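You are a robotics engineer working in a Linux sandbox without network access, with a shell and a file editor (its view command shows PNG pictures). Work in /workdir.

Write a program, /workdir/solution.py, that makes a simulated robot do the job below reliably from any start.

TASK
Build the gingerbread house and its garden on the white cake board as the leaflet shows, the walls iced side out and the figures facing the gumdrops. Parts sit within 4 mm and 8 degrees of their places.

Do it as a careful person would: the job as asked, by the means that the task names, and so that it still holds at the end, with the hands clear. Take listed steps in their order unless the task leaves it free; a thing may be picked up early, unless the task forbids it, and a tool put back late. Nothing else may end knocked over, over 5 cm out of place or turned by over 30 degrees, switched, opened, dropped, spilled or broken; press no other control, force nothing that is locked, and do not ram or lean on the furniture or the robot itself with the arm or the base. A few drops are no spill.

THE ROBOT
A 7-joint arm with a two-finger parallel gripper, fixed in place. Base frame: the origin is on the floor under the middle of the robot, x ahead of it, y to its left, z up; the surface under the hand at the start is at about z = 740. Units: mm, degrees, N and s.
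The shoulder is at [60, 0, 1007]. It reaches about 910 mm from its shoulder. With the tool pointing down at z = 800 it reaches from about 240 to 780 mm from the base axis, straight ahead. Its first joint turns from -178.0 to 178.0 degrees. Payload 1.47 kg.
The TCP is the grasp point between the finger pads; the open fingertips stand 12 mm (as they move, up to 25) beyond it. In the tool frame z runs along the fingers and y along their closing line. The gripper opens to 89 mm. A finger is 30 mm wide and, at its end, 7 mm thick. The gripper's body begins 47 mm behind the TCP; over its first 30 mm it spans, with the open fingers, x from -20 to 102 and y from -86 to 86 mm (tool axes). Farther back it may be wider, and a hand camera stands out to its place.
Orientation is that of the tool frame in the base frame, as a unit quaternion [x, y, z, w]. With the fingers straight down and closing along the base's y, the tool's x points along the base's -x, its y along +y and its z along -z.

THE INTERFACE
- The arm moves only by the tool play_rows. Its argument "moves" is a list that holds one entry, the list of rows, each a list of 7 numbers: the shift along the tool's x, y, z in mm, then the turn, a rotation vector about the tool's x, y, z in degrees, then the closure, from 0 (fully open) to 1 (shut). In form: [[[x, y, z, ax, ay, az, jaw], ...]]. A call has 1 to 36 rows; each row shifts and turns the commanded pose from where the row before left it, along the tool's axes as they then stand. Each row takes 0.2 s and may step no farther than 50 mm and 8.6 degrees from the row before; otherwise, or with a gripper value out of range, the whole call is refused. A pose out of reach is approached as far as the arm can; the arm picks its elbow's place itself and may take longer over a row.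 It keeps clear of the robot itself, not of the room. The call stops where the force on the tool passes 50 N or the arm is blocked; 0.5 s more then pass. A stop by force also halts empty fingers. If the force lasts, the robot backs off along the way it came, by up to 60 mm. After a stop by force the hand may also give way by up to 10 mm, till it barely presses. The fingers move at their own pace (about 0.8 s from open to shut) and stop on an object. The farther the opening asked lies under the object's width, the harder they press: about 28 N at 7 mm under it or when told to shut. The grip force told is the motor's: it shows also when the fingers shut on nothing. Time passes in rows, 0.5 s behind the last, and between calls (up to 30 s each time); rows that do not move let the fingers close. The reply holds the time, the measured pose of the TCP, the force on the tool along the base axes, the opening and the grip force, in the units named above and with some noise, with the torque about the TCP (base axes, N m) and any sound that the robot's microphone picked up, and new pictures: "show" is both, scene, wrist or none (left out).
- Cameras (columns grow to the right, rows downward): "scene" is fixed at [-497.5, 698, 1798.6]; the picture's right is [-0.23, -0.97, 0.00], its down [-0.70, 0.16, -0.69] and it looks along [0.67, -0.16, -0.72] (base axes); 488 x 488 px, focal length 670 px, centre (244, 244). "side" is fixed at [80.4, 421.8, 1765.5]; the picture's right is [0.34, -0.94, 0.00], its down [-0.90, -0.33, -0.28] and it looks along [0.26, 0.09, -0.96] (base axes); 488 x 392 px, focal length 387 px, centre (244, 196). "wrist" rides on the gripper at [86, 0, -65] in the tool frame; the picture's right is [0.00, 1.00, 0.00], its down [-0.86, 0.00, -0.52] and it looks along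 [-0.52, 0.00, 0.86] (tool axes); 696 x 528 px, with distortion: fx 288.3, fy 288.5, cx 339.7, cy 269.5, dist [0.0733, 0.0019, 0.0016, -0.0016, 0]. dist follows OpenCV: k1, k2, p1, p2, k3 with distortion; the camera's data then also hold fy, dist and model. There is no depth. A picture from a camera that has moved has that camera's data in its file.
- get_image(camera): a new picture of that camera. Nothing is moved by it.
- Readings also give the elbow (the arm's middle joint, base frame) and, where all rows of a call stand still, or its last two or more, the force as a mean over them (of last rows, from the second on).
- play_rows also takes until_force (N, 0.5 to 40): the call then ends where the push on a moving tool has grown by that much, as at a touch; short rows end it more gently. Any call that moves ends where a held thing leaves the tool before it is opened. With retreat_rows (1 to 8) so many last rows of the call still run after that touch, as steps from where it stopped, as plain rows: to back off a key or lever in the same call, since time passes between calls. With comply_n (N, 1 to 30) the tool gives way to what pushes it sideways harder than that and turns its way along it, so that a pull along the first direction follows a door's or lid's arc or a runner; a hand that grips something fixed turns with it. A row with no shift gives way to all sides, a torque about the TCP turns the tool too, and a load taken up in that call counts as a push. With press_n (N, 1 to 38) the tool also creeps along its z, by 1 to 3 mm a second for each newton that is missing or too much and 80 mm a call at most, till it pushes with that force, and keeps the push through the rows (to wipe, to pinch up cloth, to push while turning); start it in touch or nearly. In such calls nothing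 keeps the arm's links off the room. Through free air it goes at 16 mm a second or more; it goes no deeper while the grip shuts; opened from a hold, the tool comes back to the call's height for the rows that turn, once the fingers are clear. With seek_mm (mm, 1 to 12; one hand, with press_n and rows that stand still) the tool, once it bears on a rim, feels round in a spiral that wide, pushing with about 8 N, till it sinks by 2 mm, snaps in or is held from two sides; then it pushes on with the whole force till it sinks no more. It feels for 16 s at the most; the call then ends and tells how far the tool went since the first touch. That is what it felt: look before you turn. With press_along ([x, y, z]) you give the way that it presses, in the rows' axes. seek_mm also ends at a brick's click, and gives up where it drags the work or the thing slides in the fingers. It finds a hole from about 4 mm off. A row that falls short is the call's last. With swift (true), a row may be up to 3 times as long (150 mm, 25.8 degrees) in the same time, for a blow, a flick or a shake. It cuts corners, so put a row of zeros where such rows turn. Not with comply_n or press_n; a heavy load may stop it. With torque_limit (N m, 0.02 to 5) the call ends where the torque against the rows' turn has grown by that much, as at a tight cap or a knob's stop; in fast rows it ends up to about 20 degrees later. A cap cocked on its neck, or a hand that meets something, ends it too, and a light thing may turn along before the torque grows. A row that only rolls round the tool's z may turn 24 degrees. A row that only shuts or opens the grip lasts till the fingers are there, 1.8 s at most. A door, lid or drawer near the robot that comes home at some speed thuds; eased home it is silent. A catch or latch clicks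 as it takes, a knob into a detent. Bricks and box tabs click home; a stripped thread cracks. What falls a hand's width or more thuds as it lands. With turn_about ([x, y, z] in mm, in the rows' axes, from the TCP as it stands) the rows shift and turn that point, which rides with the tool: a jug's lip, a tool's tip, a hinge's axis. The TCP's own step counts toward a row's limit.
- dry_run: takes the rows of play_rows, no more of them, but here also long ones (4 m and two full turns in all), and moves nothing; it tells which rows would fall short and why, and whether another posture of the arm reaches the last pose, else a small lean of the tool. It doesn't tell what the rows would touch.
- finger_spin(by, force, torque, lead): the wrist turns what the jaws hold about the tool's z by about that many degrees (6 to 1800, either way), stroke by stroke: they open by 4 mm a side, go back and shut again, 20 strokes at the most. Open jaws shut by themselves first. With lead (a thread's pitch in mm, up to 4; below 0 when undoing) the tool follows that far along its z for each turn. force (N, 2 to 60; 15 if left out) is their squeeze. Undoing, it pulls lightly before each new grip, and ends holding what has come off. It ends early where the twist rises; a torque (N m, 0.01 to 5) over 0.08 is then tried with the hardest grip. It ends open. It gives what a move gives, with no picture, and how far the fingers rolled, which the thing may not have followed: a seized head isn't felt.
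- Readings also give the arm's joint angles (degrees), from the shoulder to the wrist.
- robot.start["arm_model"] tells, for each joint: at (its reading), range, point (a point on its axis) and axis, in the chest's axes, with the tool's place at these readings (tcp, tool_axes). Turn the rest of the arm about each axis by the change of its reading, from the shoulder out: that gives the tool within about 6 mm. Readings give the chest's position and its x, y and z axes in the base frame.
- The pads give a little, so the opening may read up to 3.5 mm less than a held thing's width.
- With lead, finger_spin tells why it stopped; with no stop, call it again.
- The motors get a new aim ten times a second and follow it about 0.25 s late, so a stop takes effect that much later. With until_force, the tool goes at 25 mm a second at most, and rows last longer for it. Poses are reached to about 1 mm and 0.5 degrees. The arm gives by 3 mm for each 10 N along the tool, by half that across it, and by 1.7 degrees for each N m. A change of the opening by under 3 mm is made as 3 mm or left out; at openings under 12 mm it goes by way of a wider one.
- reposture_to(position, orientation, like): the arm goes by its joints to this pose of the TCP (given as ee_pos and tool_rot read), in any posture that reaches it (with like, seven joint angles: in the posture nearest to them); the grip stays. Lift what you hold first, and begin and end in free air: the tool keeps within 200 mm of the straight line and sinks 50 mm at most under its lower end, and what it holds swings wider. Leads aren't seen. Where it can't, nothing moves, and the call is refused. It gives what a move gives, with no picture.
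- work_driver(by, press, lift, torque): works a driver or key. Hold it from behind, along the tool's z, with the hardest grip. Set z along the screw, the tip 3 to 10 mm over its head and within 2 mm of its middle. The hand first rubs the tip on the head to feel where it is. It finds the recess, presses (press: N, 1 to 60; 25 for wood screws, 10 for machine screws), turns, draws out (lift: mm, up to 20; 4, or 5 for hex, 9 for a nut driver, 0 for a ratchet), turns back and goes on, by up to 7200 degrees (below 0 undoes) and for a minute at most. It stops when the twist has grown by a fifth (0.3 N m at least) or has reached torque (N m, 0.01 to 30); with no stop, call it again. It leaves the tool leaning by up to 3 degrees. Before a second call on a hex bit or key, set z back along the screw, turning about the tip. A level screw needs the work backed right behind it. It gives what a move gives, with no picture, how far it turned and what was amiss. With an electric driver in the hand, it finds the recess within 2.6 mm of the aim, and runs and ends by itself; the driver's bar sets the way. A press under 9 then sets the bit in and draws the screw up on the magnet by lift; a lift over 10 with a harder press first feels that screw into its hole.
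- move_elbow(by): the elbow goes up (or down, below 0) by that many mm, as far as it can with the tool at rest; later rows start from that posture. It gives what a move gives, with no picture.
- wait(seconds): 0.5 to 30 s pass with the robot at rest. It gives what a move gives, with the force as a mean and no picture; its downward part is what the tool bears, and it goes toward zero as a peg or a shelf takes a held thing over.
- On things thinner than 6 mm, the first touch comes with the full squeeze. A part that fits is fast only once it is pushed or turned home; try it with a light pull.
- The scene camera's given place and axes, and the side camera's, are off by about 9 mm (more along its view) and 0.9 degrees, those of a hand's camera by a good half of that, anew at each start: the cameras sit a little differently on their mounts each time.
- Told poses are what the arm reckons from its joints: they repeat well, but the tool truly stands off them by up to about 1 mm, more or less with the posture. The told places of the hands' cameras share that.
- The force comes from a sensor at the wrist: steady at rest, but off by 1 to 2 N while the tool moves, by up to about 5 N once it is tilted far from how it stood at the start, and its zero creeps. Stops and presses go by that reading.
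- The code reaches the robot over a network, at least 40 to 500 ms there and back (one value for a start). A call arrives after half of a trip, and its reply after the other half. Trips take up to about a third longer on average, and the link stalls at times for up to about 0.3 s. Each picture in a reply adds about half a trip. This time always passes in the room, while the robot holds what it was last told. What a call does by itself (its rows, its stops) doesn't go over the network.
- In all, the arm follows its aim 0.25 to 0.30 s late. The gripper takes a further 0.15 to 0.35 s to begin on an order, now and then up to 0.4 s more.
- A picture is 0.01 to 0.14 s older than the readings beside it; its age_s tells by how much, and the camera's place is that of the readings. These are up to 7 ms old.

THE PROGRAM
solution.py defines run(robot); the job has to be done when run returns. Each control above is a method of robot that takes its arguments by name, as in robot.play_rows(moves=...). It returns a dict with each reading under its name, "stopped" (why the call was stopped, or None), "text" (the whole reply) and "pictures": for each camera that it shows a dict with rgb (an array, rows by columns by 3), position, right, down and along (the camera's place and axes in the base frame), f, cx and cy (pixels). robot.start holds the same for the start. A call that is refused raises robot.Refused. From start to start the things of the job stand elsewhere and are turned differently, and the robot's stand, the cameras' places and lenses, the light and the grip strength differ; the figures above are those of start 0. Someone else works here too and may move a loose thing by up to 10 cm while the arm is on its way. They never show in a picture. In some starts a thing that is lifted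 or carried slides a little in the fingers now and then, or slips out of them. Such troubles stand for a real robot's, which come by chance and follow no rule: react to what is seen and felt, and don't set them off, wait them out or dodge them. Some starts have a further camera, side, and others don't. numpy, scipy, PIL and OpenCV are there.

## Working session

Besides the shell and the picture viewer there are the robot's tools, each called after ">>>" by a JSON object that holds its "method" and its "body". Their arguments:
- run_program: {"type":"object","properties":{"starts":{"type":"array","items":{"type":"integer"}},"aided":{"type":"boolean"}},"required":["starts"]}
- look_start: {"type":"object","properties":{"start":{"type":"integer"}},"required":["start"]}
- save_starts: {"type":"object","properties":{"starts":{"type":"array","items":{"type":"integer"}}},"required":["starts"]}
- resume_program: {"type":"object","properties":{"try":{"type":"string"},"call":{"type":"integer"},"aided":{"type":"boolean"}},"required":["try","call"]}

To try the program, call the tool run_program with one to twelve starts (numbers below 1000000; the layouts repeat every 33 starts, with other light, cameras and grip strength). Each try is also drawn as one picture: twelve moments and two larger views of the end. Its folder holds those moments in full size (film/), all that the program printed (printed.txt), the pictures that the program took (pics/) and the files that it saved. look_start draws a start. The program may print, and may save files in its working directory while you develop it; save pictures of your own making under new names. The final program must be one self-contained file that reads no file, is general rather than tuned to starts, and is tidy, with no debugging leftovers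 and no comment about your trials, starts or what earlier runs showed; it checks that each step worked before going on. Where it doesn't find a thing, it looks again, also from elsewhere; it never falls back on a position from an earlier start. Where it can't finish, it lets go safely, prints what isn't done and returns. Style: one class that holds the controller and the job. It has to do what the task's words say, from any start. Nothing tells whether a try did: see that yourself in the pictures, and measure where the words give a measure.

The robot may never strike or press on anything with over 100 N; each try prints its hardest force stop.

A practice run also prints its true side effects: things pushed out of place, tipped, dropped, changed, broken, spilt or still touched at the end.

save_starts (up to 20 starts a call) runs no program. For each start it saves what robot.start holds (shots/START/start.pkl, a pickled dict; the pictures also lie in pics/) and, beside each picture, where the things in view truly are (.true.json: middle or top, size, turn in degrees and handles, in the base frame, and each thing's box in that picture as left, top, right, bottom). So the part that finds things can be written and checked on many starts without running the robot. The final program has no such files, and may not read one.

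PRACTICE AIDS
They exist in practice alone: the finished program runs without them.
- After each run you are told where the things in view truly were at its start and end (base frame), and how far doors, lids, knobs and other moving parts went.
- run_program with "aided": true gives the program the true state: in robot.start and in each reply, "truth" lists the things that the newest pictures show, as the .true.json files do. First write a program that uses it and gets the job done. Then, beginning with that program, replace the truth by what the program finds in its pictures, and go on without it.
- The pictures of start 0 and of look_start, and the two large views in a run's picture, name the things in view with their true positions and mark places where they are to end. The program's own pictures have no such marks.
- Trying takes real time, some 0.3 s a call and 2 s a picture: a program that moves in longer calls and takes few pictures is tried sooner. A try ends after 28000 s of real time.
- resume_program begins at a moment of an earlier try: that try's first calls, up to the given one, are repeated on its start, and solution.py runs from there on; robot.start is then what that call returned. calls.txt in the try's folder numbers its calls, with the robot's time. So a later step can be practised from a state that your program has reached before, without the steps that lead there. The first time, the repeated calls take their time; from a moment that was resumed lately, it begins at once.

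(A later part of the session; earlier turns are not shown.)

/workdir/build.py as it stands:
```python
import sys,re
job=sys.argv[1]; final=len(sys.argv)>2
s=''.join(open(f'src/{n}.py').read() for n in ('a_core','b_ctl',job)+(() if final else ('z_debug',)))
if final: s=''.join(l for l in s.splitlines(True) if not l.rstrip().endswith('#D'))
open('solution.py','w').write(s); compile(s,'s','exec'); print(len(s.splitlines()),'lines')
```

```bash
cd /workdir && python build.py c_job && wc -l solution.py && ls runs | tail -20 && tail -30 runs/030_start124/log.txt | cut -c1-200
```

```text
1725 lines
1725 solution.py
028_start54
028_start55
028_start56
028_start91
028_start92
028_start95
029_start124
029_start70
029_start71
029_start72
029_start73
029_start74
029_start75
029_start76
029_start77
029_start78
029_start79
029_start86
030_start124
tmp
[15 931s]   hold 0.64 [-0.03 -0.32 -0.03] [0.04 0.01 0.03] loose 0.76 [-1.13 -0.34  0.19] [0.06 2.07 0.04] 14.9
[15 931s]   refresh tray [0.8  0.62 0.08] [ 0.   -0.01 -0.03] 0.96
[18 937s]   laid [-0.17 -0.21 -0.02] STOP [0.9, -0.1, 0.7]
[20 940s] == green gumdrop 2
[22 949s]   gumdrop green gumdrop [286.18 -36.34   9.04] axis [ 0.87 -0.49 -0.1 ] 0.71 next 0.51
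[22 949s]   refresh tray [-0.42 -0.86 -0.08] [ 0.   -0.01  0.02] 0.96
[22 949s]   grasp green gumdrop 28.34 side 150.44 tilt 60.0 span 537.65 room 2.2 [-10.     0.    21.46] 19.91
[23 954s]   measure green gumdrop [586.65 153.47 765.28] [-0.01 -0.14 -0.02] [ 0.74 -0.48  0.  ] 0.76 (0.8795571860613731, 46)
[25 959s]   down [0.08 0.48 0.07] None [0.8, 0.0, 1.7]
[27 961s]   grip 16.2 18.4 4.2
[28 963s]   lifted 4.4 [0.8, 0.5, 1.5]
[28 963s]   place green gumdrop tray side 150.0 tilt 10.0 room 4.31 lean 25.36 768.44
[29 966s]   hold 0.57 [-0.06  0.07 -0.06] [-0.01 -0.02 -0.01] loose 0.62 [-0.23  0.08  0.18] [-0.01 -0.52 -0.02] 4.1
[29 966s]   refresh tray [-0.24 -0.04 -0.24] [-0.    0.01  0.04] 0.94
[32 972s]   laid [ 0.08  0.06 -0.21] STOP [0.8, -0.2, 0.6]
[34 976s] == green gumdrop 3
[36 982s]   gumdrop green gumdrop [276.27 -31.63   9.8 ] axis [0.02 0.01 1.  ] 0.68 next 0.59
[36 982s]   refresh tray [-0.3   0.15  0.13] [-0.02 -0.   -0.03] 0.9
[36 982s]   grasp green gumdrop 1.68 side 45.0 tilt 0.0 span 473.08 room 6.63 [ 0.    0.   21.46] 0.05
[37 985s]   measure green gumdrop [583.15 163.76 766.01] [ 0.05 -0.06 -0.03] [ 0.21 -0.9  -0.  ] 0.76 (0.938967107796468, 40)
[39 989s]   down [-0.05 -0.34  0.17] None [0.5, 0.0, 0.5]
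[41 992s]   grip 16.2 18.4 4.3
[42 993s]   lifted 4.3 [0.5, -0.1, 0.0]
[42 993s]   place green gumdrop board side 45.0 tilt 0.68 room 2.85 lean 0.0 762.73
[43 997s]   hold 0.65 [0.17 0.11 0.15] [-0.01  0.03  0.  ] loose 0.73 [ 0.78  0.13 -0.28] [-0.02  0.42  0.  ] 4.0
[43 997s]   refresh board [0.13 0.27 0.11] [-0.  0. -0.] 0.85
[46 1002s]   laid [ 0.19  0.3  -0.03] None [0.6, -0.2, 0.3]
[49 1009s]   refresh board [-0.06 -0.11 -0.29] [0.01 0.   0.04] 0.81
[49 1009s]   tight green gumdrop [ 0.35  0.25 -0.76] [ 0.12 -0.07  0.  ] 0.84 loose 0.85
[49 1009s]   CHECK green gumdrop [ 0.35  0.25 -0.76] [ 0.12 -0.07  0.  ] 0.84
```

```bash
cd /workdir && cat src/a_core.py
```

```text
"""Builds the gingerbread house and its garden on the cake board, as the leaflet shows.

Every thing on the table has a small solid model. The models are fitted to the edges in the hand
camera's pictures, and they tell what is hidden from view and where the hand may go.
Poses are 4 x 4 matrices. Units: mm, degrees, N.
"""
import contextlib
import functools
import itertools
import math
from types import SimpleNamespace as Record

import cv2
import numpy as np
from numpy.linalg import inv, norm
from scipy.spatial import ConvexHull
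from scipy.spatial.transform import Rotation

UP = np.array([0.0, 0.0, 1.0])
FLAT = (9, 9, 0, 0, 0, 5)      # the slack of a fit for a thing that lies flat


# ---------------------------------------------------------------- poses

def pose(x=0.0, y=0.0, z=0.0, rx=0.0, ry=0.0, rz=0.0):
    """The pose with this shift and this rotation vector."""
    T = np.eye(4)
    T[:3, :3] = cv2.Rodrigues(np.radians([rx, ry, rz], dtype=float))[0]
    T[:3, 3] = x, y, z
    return T


def spin(T):
    """The rotation vector of a pose."""
    return np.degrees(Rotation.from_matrix(T[:3, :3]).as_rotvec())


def at(point, T):
    """The pose T, brought to this point without turning it."""
    T = T.copy()
    T[:3, 3] = point
    return T


def about(point, T):
    """The turn T, made about this point."""
    return pose(*point) @ T @ pose(*np.negative(point))


def carry(T, points):
    return np.asarray(points) @ T[:3, :3].T + T[:3, 3]


def unit(v):
    return v / np.sqrt((v * v).sum(axis=-1, keepdims=True) + 1e-18)


def cross(a, b):
    """The cross product of two single vectors; much quicker than numpy's."""
    return np.array([a[1] * b[2] - a[2] * b[1], a[2] * b[0] - a[0] * b[2], a[0] * b[1] - a[1] * b[0]])


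def angle(a, b):
    return math.degrees(math.atan2(math.hypot(*cross(a, b)), np.dot(a, b)))


def swing(a, b):
    """The shortest turn that takes the direction a to the direction b."""
    return pose(0, 0, 0, *(unit(cross(a, b)) * angle(a, b)))


def bearing(v):
    return np.degrees(np.arctan2(v[1], v[0]))


def wrap(degrees):
    return (degrees + 180) % 360 - 180


def downward(side, pitch=0.0, roll=0.0):
    """Fingers down with the camera toward the bearing `side`; pitch raises the camera."""
    return pose(rz=side) @ pose(rx=180) @ pose(ry=pitch) @ pose(rx=roll)


def level(T):
    """The pose T, set upright."""
    return at(T[:3, 3], swing(T[:3, 2], UP) @ T)


# ---------------------------------------------------------------- shapes
# An edge sample is five vectors: point, tangent, outward direction, and the two faces' normals.

def samples(starts, ends, outward, first, second, spacing):
    rows = []
    for a, b, *rest in zip(*(np.reshape(v, (-1, 3)) for v in (starts, ends, outward, first, second))):
        count = max(1, int(norm(b - a) / spacing))
        rows += [[a + (b - a) * (k + 0.5) / count, unit(b - a), *rest] for k in range(count)]
    return np.array(rows)


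def loft(rings, spacing=2.0):
    """The edge samples of a solid given as a stack of counter-clockwise rings."""
    ahead = np.roll(rings, -1, axis=1)
    sides = unit(np.cross((ahead - rings)[:-1] + (ahead - rings)[1:], rings[1:] - rings[:-1]))
    cap = np.broadcast_to(unit(rings[-1].mean(0) - rings[0].mean(0)), rings[:1].shape)
    faces = np.concatenate([-cap, sides, cap])
    return np.concatenate([samples(a, b, unit(m + n), m, n, spacing) for a, b, m, n in (
        (rings, ahead, faces[:-1], faces[1:]), (rings[:-1], rings[1:], np.roll(sides, 1, axis=1), sides))])


def rim(outline, sign=1, spacing=4.0):
    """The edge samples of a top face's outline (of a hole in it with sign -1): they always show."""
    ahead = np.roll(outline, -1, axis=0)
    up = np.broadcast_to(UP, outline.shape)
    return samples(outline, ahead, sign * unit(np.cross(ahead - outline, UP)), up, -up, spacing)


def rectangle(x, y, width, depth, z=0.0):
    return np.array([(x + i * width / 2, y + j * depth / 2, z) for i, j in ((-1, -1), (1, -1), (1, 1), (-1, 1))])


def circle(x, y, radius, z=0.0, count=28):
    a = np.arange(count) * 2 * np.pi / count
    return np.stack([x + radius * np.cos(a), y + radius * np.sin(a), np.full(count, z)], axis=1)


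def block(width, depth, bottom, top, x=0.0, y=0.0):
    return np.array([rectangle(x, y, width, depth, z) for z in (bottom, top)])


def lathe(*profile):
    return np.array([circle(0, 0, radius, z) for radius, z in profile])


def cutout(*half):
    """A symmetric biscuit that stands in the x-z plane with its iced side toward -y."""
    outline = list(half) + [(-x, z) for x, z in reversed(half) if x > 0.01]
    return np.array([[(x, y, z) for x, z in outline] for y in (3.5, -3.5)], dtype=float)


def arc(x, z, radius, first, last):
    return [(x + radius * np.cos(a), z + radius * np.sin(a)) for a in np.radians(np.arange(first, last + 1, 15))]


def planes(points):
    """The faces of the convex hull, as rows (normal, offset)."""
    faces = ConvexHull(np.reshape(points, (-1, 3))).equations
    return faces[np.unique(faces.round(3) + 0.0, axis=0, return_index=True)[1]]


def shape(kind, paint, solids, edges=None):
    corners = np.concatenate([s.reshape(-1, 3) for s in solids])
    middle = (corners.min(0) + corners.max(0)) / 2
    return Record(kind=kind, paint=paint, solids=solids, corners=corners, middle=middle,
                  radius=norm(corners - middle, axis=1).max(),
                  hulls=[planes(s[:, ::2] if s.shape[1] == 28 else s) for s in solids],
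                  edges=np.concatenate([loft(s) for s in solids]) if edges is None else edges)


def base(paint, width, depth, holes=(), extras=()):
    """A 16 mm plate with its origin in the middle of its top face."""
    edges = np.concatenate([rim(rectangle(0, 0, width, depth)), *holes])
    return shape("base", paint, [block(width, depth, -16, 0), *extras], edges)


def biscuit(*half):
    return shape("biscuit", "ginger", [cutout(*half)])


def mirrored(*places):
    return [(sign * x, y) for x, y in places for sign in (-1, 1)]


BOARD = base("white", 260, 220, [
    rim(rectangle(0, 40, 111, 108), -1, 3), rim(rectangle(0, 40, 95, 92), 1, 3),
    *(rim(rectangle(x, y, 27, 8), -1, 2.5) for x, y in mirrored((103, 25), (92, -50))),
    *(rim(circle(x, y, 6.45, count=16), -1) for x, y in mirrored((36, -52), (110, 88))),
    *(rim(circle(x, -90, 10.2, count=16), -1) for x in range(-100, 101, 50))])
RACK = base("wood", 250, 270)
TRAY = base("wood", 250, 270, extras=[block(10, 24, 0, 12, x, -71) for x in (-80, 0)])
LEAFLET_FACE = np.array([(-210, 0, 5), (210, 0, 5), (210, 150.7, 266), (-210, 150.7, 266)])
LEAFLET = shape("leaflet", "wood", [np.array([LEAFLET_FACE, LEAFLET_FACE * (1, 1.06, 0)])], rim(LEAFLET_FACE, spacing=6.0))
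GABLE = biscuit((55, 0), (55, 49.5), (69.1, 58.5), (75.1, 64.7), (70.1, 69.1), (63.9, 62), (0, 116.3))
WALL = biscuit((45, 0), (45, 66))
TREE = biscuit((13, 0), (13, 19), (23, 19), (23, 20.5), (11.8, 38.6), (17.9, 38.6), (17.9, 40), (7.7, 56.4), (11.8, 56.4),
               (11.8, 58), (0.7, 78.8))
MAN = biscuit((13, 0), (13, 13), (17.7, 14.2), (17.7, 21), (9.6, 35.3), (21.2, 35.3), (22.7, 36.8), (22.7, 43.8), (7.7, 47.8),
              *arc(0, 56.7, 10.8, -45, 90))
SNOWMAN = biscuit((13, 0), (13, 13.6), *arc(0, 28.9, 19.9, -30, 60), *arc(0, 55.9, 13, -45, 90))
SLAB = shape("slab", "ginger", [block(128, 82, 0, 6), lathe((11, 6), (11, 20), (6, 23))], loft(block(128, 82, 0, 6)))
POST = shape("post", "candy", [lathe((5.2, 0), (6, 1), (6, 59), (5.2, 60))])
RIDGE = shape("ridge", "candy", [lathe((5.2, -60), (6, -59), (6, 59), (5.2, 60))[..., [2, 0, 1]]])
END_FOR_END = pose(z=60, rx=180)       # turns a post over
GUMDROP = shape("gumdrop", None, [lathe((8.5, -9.5), (9.5, -8), (9.2, 1.5), (7.8, 7), (5.5, 10.5))])
SCALLOPS = np.array([(x, y - 10 * abs(np.sin(np.pi * x / 20)), 6.7) for x in range(-60, 61, 2) for y in (-22, -5, 12, 29)])

# Colours as (log red/green, log blue/green), with the board taken as white.
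PAINTS = {"ginger": (0.56, -0.8), "red": (1.05, -0.06), "yellow": (0.17, -1.2), "green": (-0.7, -0.63),
          "orange": (0.6, -0.92), "purple": (0.45, 0.7)}

# The leaflet's steps: each part's name and shape, the stand and seat that hold it, and its place on the board.
PEAK = pose(0, 40, 106.3)
STEPS = [
    ("door gable", GABLE, "rack", pose(-42, 35, -10), pose(0, -10, -10)),
    ("back gable", GABLE, "rack", pose(-42, 105, -10), pose(0, 90, -10, rz=180)),
    ("left wall", WALL, "rack", pose(64, -35, -10), pose(-51.5, 40, -10, rz=-90)),
    ("right wall", WALL, "rack", pose(-64, -35, -10), pose(51.5, 40, -10, rz=90)),
    ("right roof slab", SLAB, None, None, PEAK @ pose(rz=90) @ pose(rx=40) @ pose(y=-42.8)),
    ("left roof slab", SLAB, None, None, PEAK @ pose(rz=-90) @ pose(rx=40) @ pose(y=-42.8)),
    ("ridge stick", RIDGE, "tray", pose(-40, -71, 12), PEAK @ pose(z=6.5, rz=90)),
    ("back left post", POST, "tray", pose(95, -39, -11), pose(-110, 88, -10)),
    ("back right post", POST, "tray", pose(95, 9, -11), pose(110, 88, -10)),
    ("front left post", POST, "tray", pose(95, 57, -11), pose(-36, -52, -10)),
    ("front right post", POST, "tray", pose(95, 105, -11), pose(36, -52, -10)),
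    ("left tree", TREE, "rack", pose(92, 35, -10), pose(-103, 25, -10)),
    ("right tree", TREE, "rack", pose(92, 105, -10), pose(103, 25, -10)),
    ("man", MAN, "rack", pose(50, -100, -10), pose(-92, -50, -10)),
    ("snowman", SNOWMAN, "rack", pose(-50, -100, -10), pose(92, -50, -10)),
    *((f"{colour} gumdrop", GUMDROP, None, None, pose(50 * k - 100, -90, 6.5))
      for k, colour in enumerate(("red", "yellow", "green", "orange", "purple")))]

# For each kind of part: its width, the opening that holds it softly, the least grip force that will do,
# the opening on the way to it, the slack of its fit, and the least score of a fit that shows it is there.
# An opening near or under 6 mm brings the full squeeze, which snaps gingerbread.
HANDLING = {
    "biscuit": Record(width=7, squeeze=6.55, firm=2.5, opening=20, slack=(4, 4, 2, 3, 0.4, 2), sure=0.5),
    "slab": Record(width=22, squeeze=19.2, firm=4.0, opening=34, slack=(6, 6, 4, 4, 4, 6), sure=0.5),
    "ridge": Record(width=12, squeeze=9.7, firm=4.0, opening=22, slack=(6, 6, 2, 0, 2, 5), sure=0.42),
    "post": Record(width=12, squeeze=9.7, firm=4.0, opening=23, slack=(4, 4, 2, 2, 2, 0), sure=0.38),
    "gumdrop": Record(width=18.5, squeeze=16.2, firm=3.0, opening=27, slack=(4, 4, 4, 25, 25, 0), sure=0.38)}

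# The hand's pitch and its shift off a gumdrop: a pitched finger takes it with its lower corner.
GUMDROP_HOLDS = [*((0, shift) for shift in (0, -4, 4, -7, 7, -10, 10)), (-30, -10), (-30, -6), (-15, -10), (-15, -5),
                 (15, 5), (15, 10), (30, 6), (30, 10), (45, 8), (45, 11), (60, 10)]


# ---------------------------------------------------------------- the hand

OPEN = 88.8
LENS = np.array([86.0, 0.0, -65.0])


def fingertip(gap):
    """How far the fingertips stand beyond the tool point at this opening."""
    return 12 - 42.04 + np.sqrt(55.0 ** 2 - (35.465 - (OPEN - gap) / 2) ** 2)


def skin(corners, spacing):
    """Points all over the convex hull of these corners."""
    points = []
    for a, b, c in corners[ConvexHull(corners).simplices]:
        n = int(max(norm(a - b), norm(b - c), norm(c - a)) / spacing) + 1
        i, j = np.triu_indices(n + 1)
        points.append(a + np.outer(i, b - a) / n + np.outer(j - i, c - a) / n)
    points = np.concatenate(points)
    keep = np.unique(np.round(points / spacing * 1.3), axis=0, return_index=True)[1]
    return np.concatenate([corners, points[keep]])


@functools.lru_cache(maxsize=None)
def gripper(gap):
    """The hand at this opening, in the tool frame: the fingers' hulls, and points (x, y, z, slack) on all of it."""
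    pad, tip = gap / 2, fingertip(gap)
    finger = [(pad, tip), (pad + 7, tip), (pad + 35, tip - 57), (pad + 30, tip - 70), (pad, tip - 50)]
    links = [(pad + 4, tip - 42), (pad + 36, tip - 58), (pad + 34, tip - 70), (48, -92), (12, -76)]
    near = [np.array([(x, sign * y, z) for y, z in outline for x in (-half, half)])
            for outline, half in ((finger, 16), (links, 20)) for sign in (-1, 1)]
    far = [np.concatenate([rectangle(0, 0, 44, 60, -52), *block(76, 104, -160, -95)]),
           block(30, 36, -128, -86, x=-48), block(32, 44, -108, -68, x=94),
           np.concatenate([rectangle(35, 0, 4, 30, -115), rectangle(35, 0, 4, 30, -135), *block(4, 30, -108, -90, x=85)]),
           lathe((48, -300), (48, -160))]
    points = [np.insert(skin(s.reshape(-1, 3), spacing), 3, slack, axis=1)
              for solids, spacing, slack in ((near[:2], 4, 0), (near[2:], 7, 2), (far[:4], 10, 4), (far[4:], 25, 10))
              for s in solids]
    return Record(hulls=[planes(s) for s in near + far[:1]], points=np.concatenate(points))


# ---------------------------------------------------------------- pictures

def project(view, points):
    """Pixels of these points; those behind the camera land far outside the picture."""
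    c = (points - view.pose[:3, 3]) @ view.pose[:3, :3]
    depth = np.maximum(c[..., 2], 1e-3)
    x, y = np.clip(c[..., 0] / depth, -4, 4), np.clip(c[..., 1] / depth, -4, 4)
    k1, k2, p1, p2, k3 = view.dist
    r = x * x + y * y
    gain = 1 + r * (k1 + r * (k2 + r * k3))
    u = x * gain + 2 * p1 * x * y + p2 * (r + 2 * x * x)
    v = y * gain + p1 * (r + 2 * y * y) + 2 * p2 * x * y
    return np.stack([u * view.lens[0, 0] + view.lens[0, 2], v * view.lens[1, 1] + view.lens[1, 2]], axis=-1)


def rays(view, pixels):
    flat = cv2.undistortPoints(np.reshape(pixels, (-1, 1, 2)).astype(float), view.lens, view.dist)[:, 0]
    return unit(np.insert(flat, 2, 1, axis=1) @ view.pose[:3, :3].T)


def read(view, pixels):
    """The colours at a 2-d array of pixels."""
    return cv2.remap(view.rgb, pixels.astype(np.float32), None, cv2.INTER_CUBIC, borderMode=cv2.BORDER_REPLICATE)


def framed(view, pixels, border=6):
    height, width = view.rgb.shape[:2]
    return np.all((pixels > border) & (pixels < (width - border, height - border)), axis=-1)


def chroma(rgb):
    logs = np.log(np.maximum(rgb, 0) + 6)
    return logs[..., ::2] - logs[..., 1:2]


def likeness(rgb, paint):
    """A measure that is higher on a thing of this paint than on what is around it."""
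    if paint in ("white", "wood"):
        return np.log(np.maximum(rgb[..., 2 if paint == "white" else 0], 0) + 6)
    if paint == "candy":
        return np.minimum(chroma(rgb) @ (0.5, 1.5), 0.25)
    a, b = unit(np.array(PAINTS[paint]))
    return np.minimum(chroma(rgb) @ (a, b), norm(PAINTS[paint])) - 1.5 * abs(chroma(rgb) @ (-b, a))


def crosses(starts, ends, faces):
    """Whether each line from a start to its end runs through the convex solid."""
    a = starts @ faces[:, :3].T + faces[:, 3]
    b = ends @ faces[:, :3].T + faces[:, 3]
    share = a / np.where(a == b, 1e-9, a - b)
    enters = np.where(a > 0, np.where(b < 0, share, 2), 0).max(axis=-1)
    leaves = np.where(b > 0, np.where(a < 0, share, -1), 1).min(axis=-1)
    return enters < leaves


def outline(edges, T, view):
    """The edge samples that make up the outline of a thing at the pose T in this view."""
    sight = carry(inv(T), view.pose[:3, 3]) - edges[:, 0]
    return edges[np.sum(sight * edges[:, 3], axis=1) * np.sum(sight * edges[:, 4], axis=1) < 0]


def stencil(view, solids, T):
    """The pixels that these solids cover at the pose T."""
    mask = np.zeros(view.rgb.shape[:2], np.uint8)
    for rings in solids:
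        rings = np.round(8 * project(view, carry(T, rings))).astype(np.int32)
        ahead = np.roll(rings, -1, axis=1)
        for face in [rings[0], rings[-1], *np.stack([rings[:-1], ahead[:-1], ahead[1:], rings[1:]], axis=2).reshape(-1, 4, 2)]:
            cv2.fillPoly(mask, [face], 1, shift=3)
    return mask


def trace(view, edges, T):
    """The pixel of each edge sample, and the outward normal of its edge in the picture."""
    pixels, ahead, away = (project(view, carry(T, edges[:, 0] + 0.2 * edges[:, k] * bool(k))) for k in range(3))
    normal = unit(ahead - pixels)[:, ::-1] * (1, -1)
    return pixels, normal * np.where(np.sum(normal * (away - pixels), axis=1) < 0, -1, 1)[:, None]


def find_edges(view, pixels, normal, paint, reach):
    """Looks up to `reach` pixels along each normal for the edge of a thing: gives its offset and its contrast."""
    along = normal[:, ::-1] * (1, -1)
    steps = np.arange(-reach - 2.5, reach + 2.6, 0.5)
    line = pixels[:, None] + steps[:, None] * normal[:, None]
    colours = np.mean([read(view, line + side * along[:, None]) for side in (-1, 0, 1)], axis=0)
    tone = likeness(colours, paint)
    drop = (tone[:, :-10] + tone[:, 2:-8] - tone[:, 8:-2] - tone[:, 10:]) / 2
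    slope = norm(colours[:, 5:-3] - colours[:, 3:-5], axis=2)
    left, top, right = slope[:, :-2], slope[:, 1:-1], slope[:, 2:]
    merit = np.clip(drop, 0, 0.6) * np.sqrt(top) * ((top >= left) & (top > right))
    index = np.arange(len(pixels)), np.argmax(merit * np.exp(-0.5 * (steps[5:-5] / reach) ** 2), axis=1)
    fraction = 0.25 * (left - right)[index] / np.minimum((left + right - 2 * top)[index], -1e-6)
    return steps[5:-5][index[1]] + fraction, drop[index] * (merit[index] > 0)


def misfit(found, view, T):
    """How many pixels each edge sample of a thing at the pose T lies off the edge that was found for it."""
    return np.sum((project(view, carry(T, found.points)) - found.pixels) * found.normal, axis=1)


def adjust(errors, x, slack, scale):
    """Robust least squares for x, whose entries are held near zero by the standard deviations `slack`."""
    x = x.copy()
    free = np.flatnonzero(slack)
    r = errors(x)
    J = np.stack([(errors(x + 0.02 * np.eye(len(x))[i]) - r) / 0.02 for i in free], axis=1)
    prior, step = 1 / np.square(slack)[free], np.zeros(len(free))
    for width in (2 * scale, scale, scale, scale):
        weights = 0.5 / (1 + ((r + J @ step) / width) ** 2) / max(1.0, width)
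        step = -np.linalg.solve((J.T * weights) @ J + np.diag(prior), (J.T * weights) @ r + prior * x[free])
    x[free] += step
    return x


def cheapest(options, surcharge, usual=0.0):
    """The best of the (cost, option) pairs once each has had its surcharge added; (inf, None) if none will do.

    The search ends where an option would need less than the usual surcharge to win."""
    best, least = None, np.inf
    for cost, option in sorted(options, key=lambda pair: pair[0]):
        if cost + usual >= least:
            break
        total = cost + surcharge(option)
        if total < least:
            best, least = option, total
    return least, best


def leg(start, end, twist, step=40.0, turn=7.5):
    """The poses from start to end; the hand rolls by `twist` on the way."""
    lean, other = (spin(swing(-UP, T[:3, 2])) for T in (start, end))
    first = side_of(start)
    count = int(max(norm((end - start)[:3, 3]) / step, np.hypot(twist, norm(other - lean)) / turn)) + 1
    return [pose(*(start + t * (end - start))[:3, 3], *(lean + t * (other - lean))) @ downward(first + t * twist)
            for t in np.arange(1, count + 1) / count]


def side_of(T):
    """The bearing of the hand's camera, with the hand's lean taken out."""
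    return bearing((swing(T[:3, 2], -UP) @ T)[:3, 0])


def blobs(view, paint, mask=0):
    """The patches of this paint in a picture: middle pixel, area and how round each is."""
    tone = likeness(cv2.GaussianBlur(view.rgb, (0, 0), 0.8), paint)
    patch = ((tone > 0.62 * norm(PAINTS[paint])) & (mask == 0)).astype(np.uint8)
    found = []
    for contour in cv2.findContours(cv2.morphologyEx(patch, cv2.MORPH_OPEN, np.ones((3, 3))),
                                    cv2.RETR_EXTERNAL, cv2.CHAIN_APPROX_NONE)[0]:
        m = cv2.moments(cv2.convexHull(contour))
        if m["m00"] > 20:
            found.append((np.array([m["m10"], m["m01"]]) / m["m00"], m["m00"],
                          cv2.contourArea(contour) / (np.pi * cv2.minEnclosingCircle(contour)[1] ** 2)))
    return found


def is_red(view, points):
    return likeness(read(view, project(view, points)[None])[0], "red") > 0.25 * norm(PAINTS["red"])


def triangulate(views, paint, near):
    """Where the patch of this paint is that the views show near a point; that point settles what they leave open."""
    weight, total = 0.01 * np.eye(3), 0.01 * near
    for view in views:
        eye = view.pose[:3, 3]
        sights = [rays(view, pixel)[0] for pixel, area, _ in blobs(view, paint) if 150 < area < 9000]
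        off, across = min(((norm(cross(sight, near - eye)), np.eye(3) - np.outer(sight, sight)) for sight in sights),
                          key=lambda pair: pair[0], default=(np.inf, None))
        if off < 29:
            weight, total = weight + across, total + across @ eye
    return np.linalg.solve(weight, total)
```

```bash
cd /workdir && cat src/b_ctl.py
```

```text
class Builder:
    """The controller and the job."""

    def __init__(self, robot):
        self.robot = robot
        self.shoulder = np.add(robot.start["chest position"], robot.start["arm_model"]["point"][1])
        self.table = 740.0
        self.floor = self.table + 275      # the hand stays above this; it is lowered once the table is mapped
        self.lens_error = np.eye(4)        # the hand camera's true pose within its told pose
        self.gains = {}                    # each camera's white balance
        self.things = []
        self.held = self.hold = None       # the thing in the fingers, and its pose in the tool frame
        self.gap = OPEN                    # the opening asked for
        self.tray_pulls = 0
        self.trouble = "none"
        self.note(robot.start)
        self.aim = self.tool               # the commanded pose
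        self.board = self.add("board", BOARD)
        self.rack = self.add("rack", RACK)
        self.tray = self.add("tray", TRAY)
        self.leaflet = self.add("leaflet", LEAFLET)
        self.parts = [self.add(*step) for step in STEPS]

    # ------------------------------------------------------------ the model of the table

    def add(self, name, form, stand=None, seat=None, goal=None):
        thing = Record(name=name, shape=form, kind=form.kind, paint=form.paint or name.split()[0], pose=None,
                       low=None, high=None, on=stand and getattr(self, stand), seat=seat, goal=goal, done=False, misses=0)
        self.things.append(thing)
        return thing

    def put(self, thing, T):
        """Sets the pose of a thing; what stands on it goes along. With None it is lost, and its last bounds are kept."""
        for other in self.things:
            if other.on is thing and T is not None and (thing.pose is None or other.pose is not None):
                self.put(other, T @ (other.seat if thing.pose is None else inv(thing.pose) @ other.pose))
        thing.pose = T
        if T is not None:
            corners = carry(T, thing.shape.corners)
            thing.low, thing.high = corners.min(0), corners.max(0)
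            thing.hulls = [faces @ inv(T) for faces in thing.shape.hulls]

    def known(self, *but):
        return [t for t in self.things if t.pose is not None and not any(t is other for other in but)]

    @staticmethod
    def middle(thing):
        return carry(thing.pose, thing.shape.middle)

    def hidden(self, points, eye, thing=None, view=None):
        """Which points are out of sight from the eye, or seen against something of the thing's own paint."""
        out = np.zeros(len(points), bool)
        beyond = points + 150 * unit(points - eye)
        for other in self.known(thing):
            alike = thing is not None and other.paint == thing.paint != "wood"
            margin = -1.0 if other.kind == "base" else 1.5
            for faces in other.hulls:
                out |= crosses(beyond if alike else points, eye, faces - (0, 0, 0, margin))
        if view is not None:
            back = inv(view.tool)
            for faces in gripper(round(view.gap)).hulls:
                out |= crosses(points, eye, faces @ back - (0, 0, 0, 1.5))
        return out

    def clearance(self, T, gap, but=(), load=None):
        """The least distance (up to 25 mm) from the hand and its load to the things on the table."""
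        points = gripper(round(gap)).points
        if load is not None:
            points = np.concatenate([points, np.insert(load, 3, 0, axis=1)])
        arm = self.posture(T)
        slack = np.append(points[:, 3], [95] + [60] * 5)      # the wrist may swing round the hand's axis
        points = np.concatenate([carry(T, points[:, :3]), [arm.hub], np.linspace(arm.wrist, arm.elbow, 5)])
        least = min(25.0, np.min(points[:, 2] - slack) - self.floor)
        low, high = (points - slack[:, None]).T.copy(), (points + slack[:, None]).T.copy()
        for thing in self.known(self.held, *but):
            near = np.all((low < thing.high[:, None] + least) & (high > thing.low[:, None] - least), axis=0)
            if near.any():
                for faces in thing.hulls:
                    least = min(least, np.min((points[near] @ faces[:, :3].T + faces[:, 3]).max(1) - slack[near]))
        return least

    # ------------------------------------------------------------ the arm

    def posture(self, T):
        """The arm's shape for this tool pose, with the elbow up."""
        z = T[:3, 2]
        hub = T[:3, 3] - 247 * z - self.shoulder
        level_axis = unit(cross(UP, hub))
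        forearm = unit(hub) + 0.3 * cross(level_axis, unit(hub))
        for _ in range(3):
            offset = unit(forearm - (forearm @ z) * z)
            wrist = hub - 76 * offset
            span = norm(wrist)
            along = wrist / span
            below = unit(along * along[2] - UP)
            dip = np.arccos(min(1.0, (span ** 2 + 351.2 ** 2 - 297.7 ** 2) / (2 * 351.2 * span)))
            forearm = np.cos(dip + 0.2225) * along + np.sin(dip + 0.2225) * below
        return Record(span=span, bend=angle(forearm, z), roll=angle(cross(forearm, z), level_axis),
                      twist=angle(offset, T[:3, 0]), hub=self.shoulder + hub, wrist=self.shoulder + wrist,
                      elbow=self.shoulder + wrist - 351.2 * (np.cos(dip) * along + np.sin(dip) * below))

    def strain(self, T):
        """The cost of a tool pose: zero where it is easy for the arm, infinite where the arm can't take it."""
        arm = self.posture(T)
        excess = ((arm.span - 600) / 42, (230 - arm.span) / 70, (35 - arm.bend) / 23, (arm.bend - 125) / 30,
                  (arm.roll - 55) / 45, (arm.twist - 120) / 42, (abs(self.twist(T)) - 125) / 40)
        return np.inf if max(excess) > 1 else 2 * sum(max(0, e) ** 2 for e in excess)

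    def twist(self, T):
        """How far the hand is rolled from the middle of the last joint's range."""
        twist = wrap(side_of(T) - bearing(T[:3, 3] - 247 * T[:3, 2] - self.shoulder))
        if T is self.aim:
            return wrap(twist + self.reply["joint angles"][6]) - self.reply["joint angles"][6]
        return twist

    def path(self, waypoints, step=40.0, turn=7.5):
        poses, start = [], self.aim
        for end in waypoints:
            roll = self.twist(end) - self.twist(start)
            poses += leg(start, end, roll + wrap(side_of(end) - side_of(start) - roll), step, turn)
            start = end
        return poses

    def note(self, reply):
        self.reply = reply
        self.shots += "wrist" in (reply.get("pictures") or {})  #D
        self.tool = pose(*reply["ee_pos"], *Rotation.from_quat(reply["tool_rot"]).as_rotvec(degrees=True))
        if self.held is not None:
            self.put(self.held, self.tool @ self.hold)

    def play(self, poses, show="none", **options):
        """Runs through the poses. Gives False where a wanted touch ended the move early.

        The robot rounds each row, so the rows are rounded here and each makes up for the one before."""
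        for first in range(0, len(poses), 36):
            rows, aims = [], [self.aim]
            for T in poses[first:first + 36]:
                step = inv(aims[-1]) @ T
                rows.append([*step[:3, 3].round(1).tolist(), *spin(step).round(2).tolist(), float(1 - self.gap / OPEN)])
                aims.append(aims[-1] @ pose(*rows[-1][:6]))
            self.note(self.robot.play_rows(moves=[rows], show=show if first + 36 >= len(poses) else "none", **options))
            self.calls += 1  #D
            self.aim, stopped = aims[-1], self.reply["stopped"]
            self.watch()  #D
            if self.held is not None and self.reply["grip_force"] < 0.5:
                self.log("LOST", stopped, self.extra(), self.reply["finger_gap"], self.reply["grip_force"])  #D
                self.put(self.held, None)
                self.aim, self.held = self.tool, None
                raise RuntimeError("it slipped out of the fingers")
            if "leant on" in self.reply["text"]:
                self.aim = self.tool
                raise RuntimeError("the arm touched something")
            if stopped or "out of reach" in self.reply["text"]:
                self.aim = self.tool
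                if "until_force" not in options or not stopped: self.log("STOP", stopped, self.extra())  #D
                if stopped and "until_force" in options:
                    return False
                raise RuntimeError(f"a move was cut short: {stopped or 'out of reach'}")
            if self.extra(): self.log("TEXT", self.extra())  #D
        error = inv(self.aim) @ self.tool
        if norm(error[:3, 3]) > 2.5: self.log("OFF", error[:3, 3], spin(error), self.reply["joint angles"])  #D
        if not any(rows[-1][:6]):
            self.aim = self.aim @ pose(*(0.25 * error[:3, 3]), *(0.25 * spin(error)))
        return True

    def move(self, *waypoints, step=40.0, rest=1, **options):
        poses = self.path(waypoints, step)
        return self.play(poses + poses[-1:] * rest, **options)

    def within_reach(self, T):
        """The pose, drawn toward the robot as far as the arm needs."""
        for _ in range(30):
            if self.posture(T).span < 630:
                break
            T = pose(*(10 * unit((self.shoulder - T[:3, 3]) * (1, 1, 0)))) @ T
        return T

    def route(self, goal, **options):
        """Goes to the goal by the lowest way that stays clear of everything."""
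        load = None if self.held is None else carry(self.hold, self.held.shape.edges[::3, 0])
        wanted = min(20.0, *(self.clearance(T, self.gap, load=load) - 0.5 for T in (self.aim, goal)))
        top = max(self.aim[2, 3], goal[2, 3])
        best, widest = None, -np.inf
        for rise in (None, 0, 30, 60, 100, 150, 200, 250):
            way = [goal] if rise is None else [self.within_reach(at((*T[:2, 3], top + rise), T))
                                               for T in (self.aim, goal)] + [goal]
            room = 0.0
            for T in self.path(way, 15.0):
                ends = min(norm((T - end)[:3, 3]) for end in (self.aim, goal))
                clearance = self.clearance(T, self.gap, load=load)
                blocked = clearance < min(wanted, 2.0) - 0.5 or self.posture(T).span > 644
                room = -np.inf if blocked else min(room, clearance - min(20.0, wanted + ends / 6))
                if room <= widest:
                    break
            if room > widest:
                best, widest = way, room
            if room == 0:
                break
        if widest < 0: self.log("tight way", widest, wanted)  #D
        if best is None:
            raise RuntimeError("there is no clear way")
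        self.move(*best, **options)

    def overhead(self):
        """An easy pose high above the table, in the direction in which the hand is now."""
        out = bearing(self.aim[:3, 3] - self.shoulder)
        place = self.shoulder[:2] + 460 * pose(rz=out)[:2, 0]
        return at((*place, max(self.floor + 45, self.table + 300)), downward(out + np.clip(self.twist(self.aim), -100, 100)))

    def unwind(self):
        """Brings the arm back to its plain posture, high over the table."""
        above = self.overhead()
        if abs(self.reply["joint angles"][0]) < 170:
            self.route(above)
        self.log("unwind", self.reply["joint angles"])  #D
        like = [bearing(above[:3, 3] - self.shoulder), 0, 0, self.reply["joint angles"][3], 0, 70, -self.twist(above)]
        self.note(self.robot.reposture_to(position=above[:3, 3].tolist(), like=[float(joint) for joint in like],
                                          orientation=Rotation.from_matrix(above[:3, :3]).as_quat().tolist()))
        self.log("unwound", self.reply["joint angles"], self.extra())  #D
        self.aim = self.tool

    def travel(self, goal, **options):
        """Takes the route to the goal. Rows wind the shoulder round and let the elbow sag; both are put right."""
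        joints, far = self.reply["joint angles"], norm((goal - self.aim)[:3, 3]) > 120
        if abs(joints[0]) > 160 or abs(joints[2]) > (80 if not far else 65 if joints[1] > -10 else 35):
            with contextlib.suppress(self.robot.Refused):
                self.unwind()
        self.route(goal, **options)
        sag = self.posture(goal).elbow[2] - self.reply["elbow"][2]
        if sag > 50:
            self.log("SAG", sag, self.reply["joint angles"])  #D
            self.note(self.robot.move_elbow(by=float(sag)))
            self.log("  raised", self.posture(goal).elbow[2] - self.reply["elbow"][2], self.reply["joint angles"], (self.tool - goal)[:3, 3], self.extra())  #D
            self.aim = self.tool
            self.move(goal, **options)

    def set_gap(self, gap):
        self.gap = gap
        self.play([self.aim])

    # ------------------------------------------------------------ seeing

    def view(self, camera, picture):
        told = np.eye(4)
        u, _, v = np.linalg.svd(np.transpose([picture["right"], picture["down"], picture["along"]]))
        told[:3, :3], told[:3, 3] = u @ v, picture["position"]
        lens = np.array([[picture["f"], 0, picture["cx"]], [0, picture.get("fy", picture["f"]), picture["cy"]], [0, 0, 1]])
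        return Record(camera=camera, told=told, pose=told @ self.lens_error if camera == "wrist" else told,
                      number=self.shots - 1 if camera == "wrist" else 0,  #D
                      lens=lens, dist=np.array(picture.get("dist", np.zeros(5)), float), tool=self.tool,
                      gap=self.reply["finger_gap"],
                      rgb=(picture["rgb"] * self.gains.get(camera, 1.0)).astype(np.float32))

    def view_from(self, T):
        self.travel(T, rest=2, show="wrist")
        return self.latest()

    def latest(self):
        return self.view("wrist", self.reply["pictures"]["wrist"])

    def look(self, point, distance, toward=UP, like=None, earlier=(), thing=None):
        """A picture of the point from about this distance and direction, and from elsewhere than the earlier views."""
        like = self.aim if like is None else like
        spots = [(u, v) for u in (0, -0.35, 0.35, -0.7, 0.7) for v in (-0.15, -0.45)]
        sights = unit(np.array([(-0.52 - 0.855 * v, u, 0.855 - 0.52 * v) for u, v in spots]))
        size = np.degrees(np.arctan2(thing.shape.radius, distance)) if thing else 0
        spill = [max(0, size + np.degrees(np.arctan(max(abs(u) * 0.8, -v))) - 40) / 4 for u, v in spots]
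        options = []
        for R in [like] + [downward(side, *lean) for side in range(0, 360, 30)
                           for lean in ((0, 0), (20, 0), (35, 0), (-15, 0), (10, 25), (10, -25))]:
            turning = norm(spin(inv(like) @ R)) / 70
            for (u, v), outside, sight in zip(spots, spill, sights @ R[:3, :3].T):
                cost = turning + 2 * u * u + abs(v) + outside + angle(-sight, toward) / 12
                cost += sum(max(0, 35 - angle(sight, point - view.pose[:3, 3])) / 8 for view in earlier)
                options += [(cost + 2.5 * (far - 1), at(point - sight * distance * far - R[:3, :3] @ LENS, R))
                            for far in (1, 1.3, 1.7, 2.3)]

        def surcharge(T):
            strain = self.strain(T)
            if strain == np.inf or self.clearance(T, self.gap) < 16:
                return np.inf
            blocked = self.hidden(np.array([point + UP]), carry(T, LENS), thing)[0]
            return 2 * strain + max(0, self.posture(T).roll - 25) / 20 + 4 * blocked

        _, best = cheapest(options, surcharge)
        if best is None:
            raise RuntimeError("there is no place to look from")
        return self.view_from(best)

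    def match(self, thing, T, view, reach):
        """The thing's visible edge samples, and where the picture shows them."""
        edges = outline(thing.shape.edges, T, view)
        pixels, normal = trace(view, edges, T)
        seen = framed(view, pixels) & ~self.hidden(carry(T, edges[:, 0]), view.pose[:3, 3], thing, view)
        if thing.kind == "biscuit":
            columns, rows = np.round(pixels + 2.5 * normal)[seen].astype(int).T
            seen[seen] = stencil(view, thing.shape.solids, T)[rows, columns] == 0
        if thing.kind == "base":
            # A plate's rim is passed over where the foot of its side lies close enough to be taken for it.
            side = np.sum((project(view, carry(T, edges[:, 0] - 16 * UP)) - pixels) * normal, axis=1)
            seen &= (side < 0.4) | (side > reach + 2)
        if not seen.any():
            return None
        points, pixels, normal = edges[seen, 0], pixels[seen], normal[seen]
        offset, contrast = find_edges(view, pixels, normal, thing.paint, reach)
        good = contrast > 0.08
        return Record(view=view, points=points[good], normal=normal[good], count=len(points),
                      pixels=(pixels + normal * offset[:, None])[good], hits=np.sum(good / (1 + offset ** 4)))

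    def fit(self, thing, views, slack, start=None, reach=6, axes=None):
        """Fits a thing to the views, within the slack along and about the given axes (else its own).

        Gives its pose and the share of its visible outline that lies on edges in the pictures."""
        start = thing.pose if start is None else start
        axes = start if axes is None else axes
        within, x, score = inv(axes) @ start, np.zeros(6), 0.0
        for reach in (reach, reach // 2 + 1, min(reach, 3), 2, 2):
            found = [m for view in views if (m := self.match(thing, axes @ pose(*x) @ within, view, reach))]
            if sum(len(m.points) for m in found) < 10:
                x, score = np.zeros(6), 0.0
                break
            score = sum(m.hits for m in found) / (sum(m.count for m in found) + 5)
            x = adjust(lambda x: np.concatenate([misfit(m, m.view, axes @ pose(*x) @ within) for m in found]),
                       x, np.array(slack, float), reach / 5)
        T = axes @ pose(*x) @ within
        if thing.paint == "candy" and thing is not self.held:
            score = (score + self.stripes(thing, T, views)) / 2
        if found: self.draw(thing, T, found, x, score)  #D
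        return T, score

    def stripes(self, thing, T, views):
        """How well the views show red stripes along a candy stick at the pose T, whose white parts hardly show."""
        axis = carry(T, np.linspace(*thing.shape.solids[0][[0, -1]].mean(axis=1), 50))
        along, red = unit(axis[-1] - axis[0]), []
        for view in views:
            sight = unit(view.pose[:3, 3] - axis)
            points = axis + 6 * unit(sight - np.outer(sight @ along, along))
            seen = framed(view, project(view, points)) & ~self.hidden(points, view.pose[:3, 3], thing, view)
            red += list(is_red(view, points)[seen & (abs(sight @ along) < 0.95)])
        return min(1.0, 2.2 * sum(red) / (len(red) + 3))

    def sweep(self, thing, views, around, radius, turns, step):
        """Tries every shift within the radius and each of these turns about the vertical; gives the best poses."""
        inner = int(radius / step)
        outer = inner + int(norm(thing.shape.corners, axis=1).max() / step) + 2
        ground = around[:2, 3] + step * np.moveaxis(np.mgrid[-outer:outer + 1, -outer:outer + 1], 0, 2)

        @functools.lru_cache(maxsize=None)
        def slopes(number, height):
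            pixels = project(views[number], np.insert(ground, 2, height, axis=2))
            tone = cv2.GaussianBlur(likeness(read(views[number], pixels), thing.paint).astype(np.float32), (0, 0), 0.8)
            slope = np.array(np.gradient(tone))
            return slope / (norm(slope, axis=0) + 0.05) * framed(views[number], pixels, 2)

        results = []
        for turn in turns:
            T = at(around[:3, 3], pose(rz=turn) @ around)
            total, count = np.zeros((2 * inner + 1, 2 * inner + 1), np.float32), 0
            for number, view in enumerate(views):
                edges = outline(thing.shape.edges, T, view)
                edges = edges[::len(edges) // 130 + 1]
                points = carry(T, edges[:, 0])
                normals = np.cross(points - view.pose[:3, 3], edges[:, 1] @ T[:3, :3].T)
                normals = unit(normals[:, :2] * np.sum(normals * (edges[:, 2] @ T[:3, :3].T), axis=1)[:, None])
                cells = np.round((points[:, :2] - around[:2, 3]) / step).astype(int) + outer
                for (i, j), height, (a, b) in zip(cells, points[:, 2], normals.astype(np.float32)):
                    slope = slopes(number, 2 * round(height / 2))[:, i - inner:i + inner + 1, j - inner:j + inner + 1]
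                    total -= a * slope[0] + b * slope[1]
                count += len(edges)
            best = np.unravel_index(np.argmax(total), total.shape)
            results.append((total.max() / count, pose(*(np.subtract(best, inner) * step)) @ T))
        return [T for _, T in sorted(results, key=lambda result: -result[0])]

    def search(self, thing, views, around, radius, turns, step, slack=FLAT):
        """Sweeps for a thing and fits the likeliest poses. Gives the best pose and its score."""
        return max((self.fit(thing, views, slack, T) for T in self.sweep(thing, views, around, radius, turns, step)[:3]),
                   key=lambda result: result[1])

    # ------------------------------------------------------------ the survey

    def find_board(self):
        """Finds the board in the fixed cameras' pictures, else by panning the hand camera over the table."""
        ahead = pose(*(self.shoulder[:2] + (380, 0)), self.table + 16)
        guesses = [self.search(self.board, [self.view(camera, picture)], ahead, 620, range(0, 360, 3), 5)
                   for camera, picture in self.robot.start["pictures"].items()]
        self.log("guesses", [(T[:2, 3], round(bearing(T[:3, 0])), round(s, 2)) for T, s in guesses])  #D
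        places = [T[:3, 3] for T, _ in sorted(guesses, key=lambda guess: -guess[1])]
        places += [carry(pose(rz=turn), ahead[:3, 3]) for turn in (0, 45, -45, 90, -90)]
        twist = self.twist(self.aim)
        above = (*self.aim[:2, 3], max(self.aim[2, 3], self.floor + 45))
        self.move(self.within_reach(at(above, pose(rz=np.clip(twist, -90, 90) - twist) @ self.aim)))
        for place in places:
            view = self.look(place, 380, like=downward(bearing(place - self.shoulder), 15))
            T, score = self.search(self.board, [view], pose(*place), 250, range(0, 360, 3), 4, (9, 9, 9, 1, 1, 5))
            self.log("board", T[:3, 3], bearing(T[:3, 0]), score)  #D
            if score > 0.55:
                self.put(self.board, T)
                return view
        raise RuntimeError("the board was not found")

    def find_stands(self, views):
        """Finds the leaflet behind the board, the rack to its left and the tray to its right."""
        for thing, place, seen in ((self.leaflet, (175, 170, -16), (175, 190, 0)),
                                   (self.tray, (290, -20, 0), (290, -20, 0)), (self.rack, (-290, -20, 0), (-290, -20, 0))):
            around, own = level(self.board.pose) @ pose(*place), []
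            for attempt in range(4):
                own.append(self.look(carry(self.board.pose, seen), 380, earlier=own))
                T, score = self.search(thing, views + own, around, 150, np.arange(-25, 26, 2), 4, (9, 9, 4, 0, 0, 5))
                self.log(thing.name, (inv(self.board.pose) @ T)[:3, 3], bearing((inv(self.board.pose) @ T)[:3, 0]), score)  #D
                if score > 0.4:
                    break
            else:
                raise RuntimeError(f"the {thing.name} was not found")
            self.put(thing, T)
            views = views + own
        return views

    def calibrate(self, far_views):
        """Finds how the hand camera truly sits, from these views of the board and from close ones all round."""
        centre = self.board.pose[:3, 3]
        out = bearing(centre - self.shoulder)
        views = list(far_views)
        for side, pitch, distance in ((115, 0, 215), (60, 30, 190), (10, -10, 240), (-50, 25, 190), (-115, 0, 215),
                                      (-90, 30, 200)):
            like = downward(out + side, pitch)
            views.append(self.look(centre, distance, toward=like[:3, :3] @ (0.39, 0, -0.92), like=like))
        start, x = level(self.board.pose), np.zeros(12)

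        def seen(view, x):
            return Record(**{**vars(view), "pose": view.told @ pose(*x[6:])})

        # To begin with, the board is sought in each view by itself.
        alone = [self.search(self.board, [view], start, 36, range(-4, 5), 3, (9, 9, 9, 1, 1, 3)) for view in views]
        found = [self.match(self.board, T, view, 2) for view, (T, score) in zip(views, alone) if score > 0.4]
        self.log("alone", [round(s, 2) for _, s in alone])  #D
        for reach in (30, 12, 5, 3, 2, 2):
            if reach < 10:
                found = [m for view in views if (m := self.match(self.board, start @ pose(*x[:6]), seen(view, x), reach))]
            if len(found) < 3:
                raise RuntimeError("the board is not where it was")
            x = adjust(lambda x: np.concatenate([misfit(m, seen(m.view, x), start @ pose(*x[:6])) for m in found]),
                       x, np.array((20, 20, 9, 0, 0, 3, 6, 6, 6, 1, 1, 1.0)), reach / 5)
        self.log("calibration", x, [round(m.hits / m.count, 2) for m in found])  #D
        if sum(m.hits for m in found) < 0.6 * sum(m.count for m in found):
            raise RuntimeError("the board is not where it was")
        self.lens_error = pose(*x[6:])
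        self.put(self.board, start @ pose(*x[:6]))
        self.floor = self.table = self.board.pose[2, 3] - 16
        views = [seen(view, x) for view in views]
        top = carry(self.board.pose, np.insert(np.mgrid[-120:121:8, -100:101:8].reshape(2, -1).T, 2, 0, axis=1))
        white = np.median(np.concatenate([read(view, project(view, top)[None])[0] for view in views[-6:]]), axis=0)
        self.gains["wrist"] = white[1] / white
        self.log("white", white, self.board.pose[:3, 3], bearing(self.board.pose[:3, 0]))  #D
        for thing, height in ((self.leaflet, 0), (self.rack, 16), (self.tray, 16)):
            start = at((*thing.pose[:2, 3], self.table + height), level(thing.pose))
            T, score = self.search(thing, views[:-6], start, 30, range(-3, 4), 3, (9, 9, 0, 0, 0, 3))
            self.put(thing, self.fit(thing, views, (9, 9, 1, 0, 0, 3), T, 4)[0])
            self.log("  stand", thing.name, (inv(start) @ thing.pose)[:3, 3], score, self.fit(thing, views, (9, 9, 1, 0, 0, 3), T, 4)[1])  #D
```

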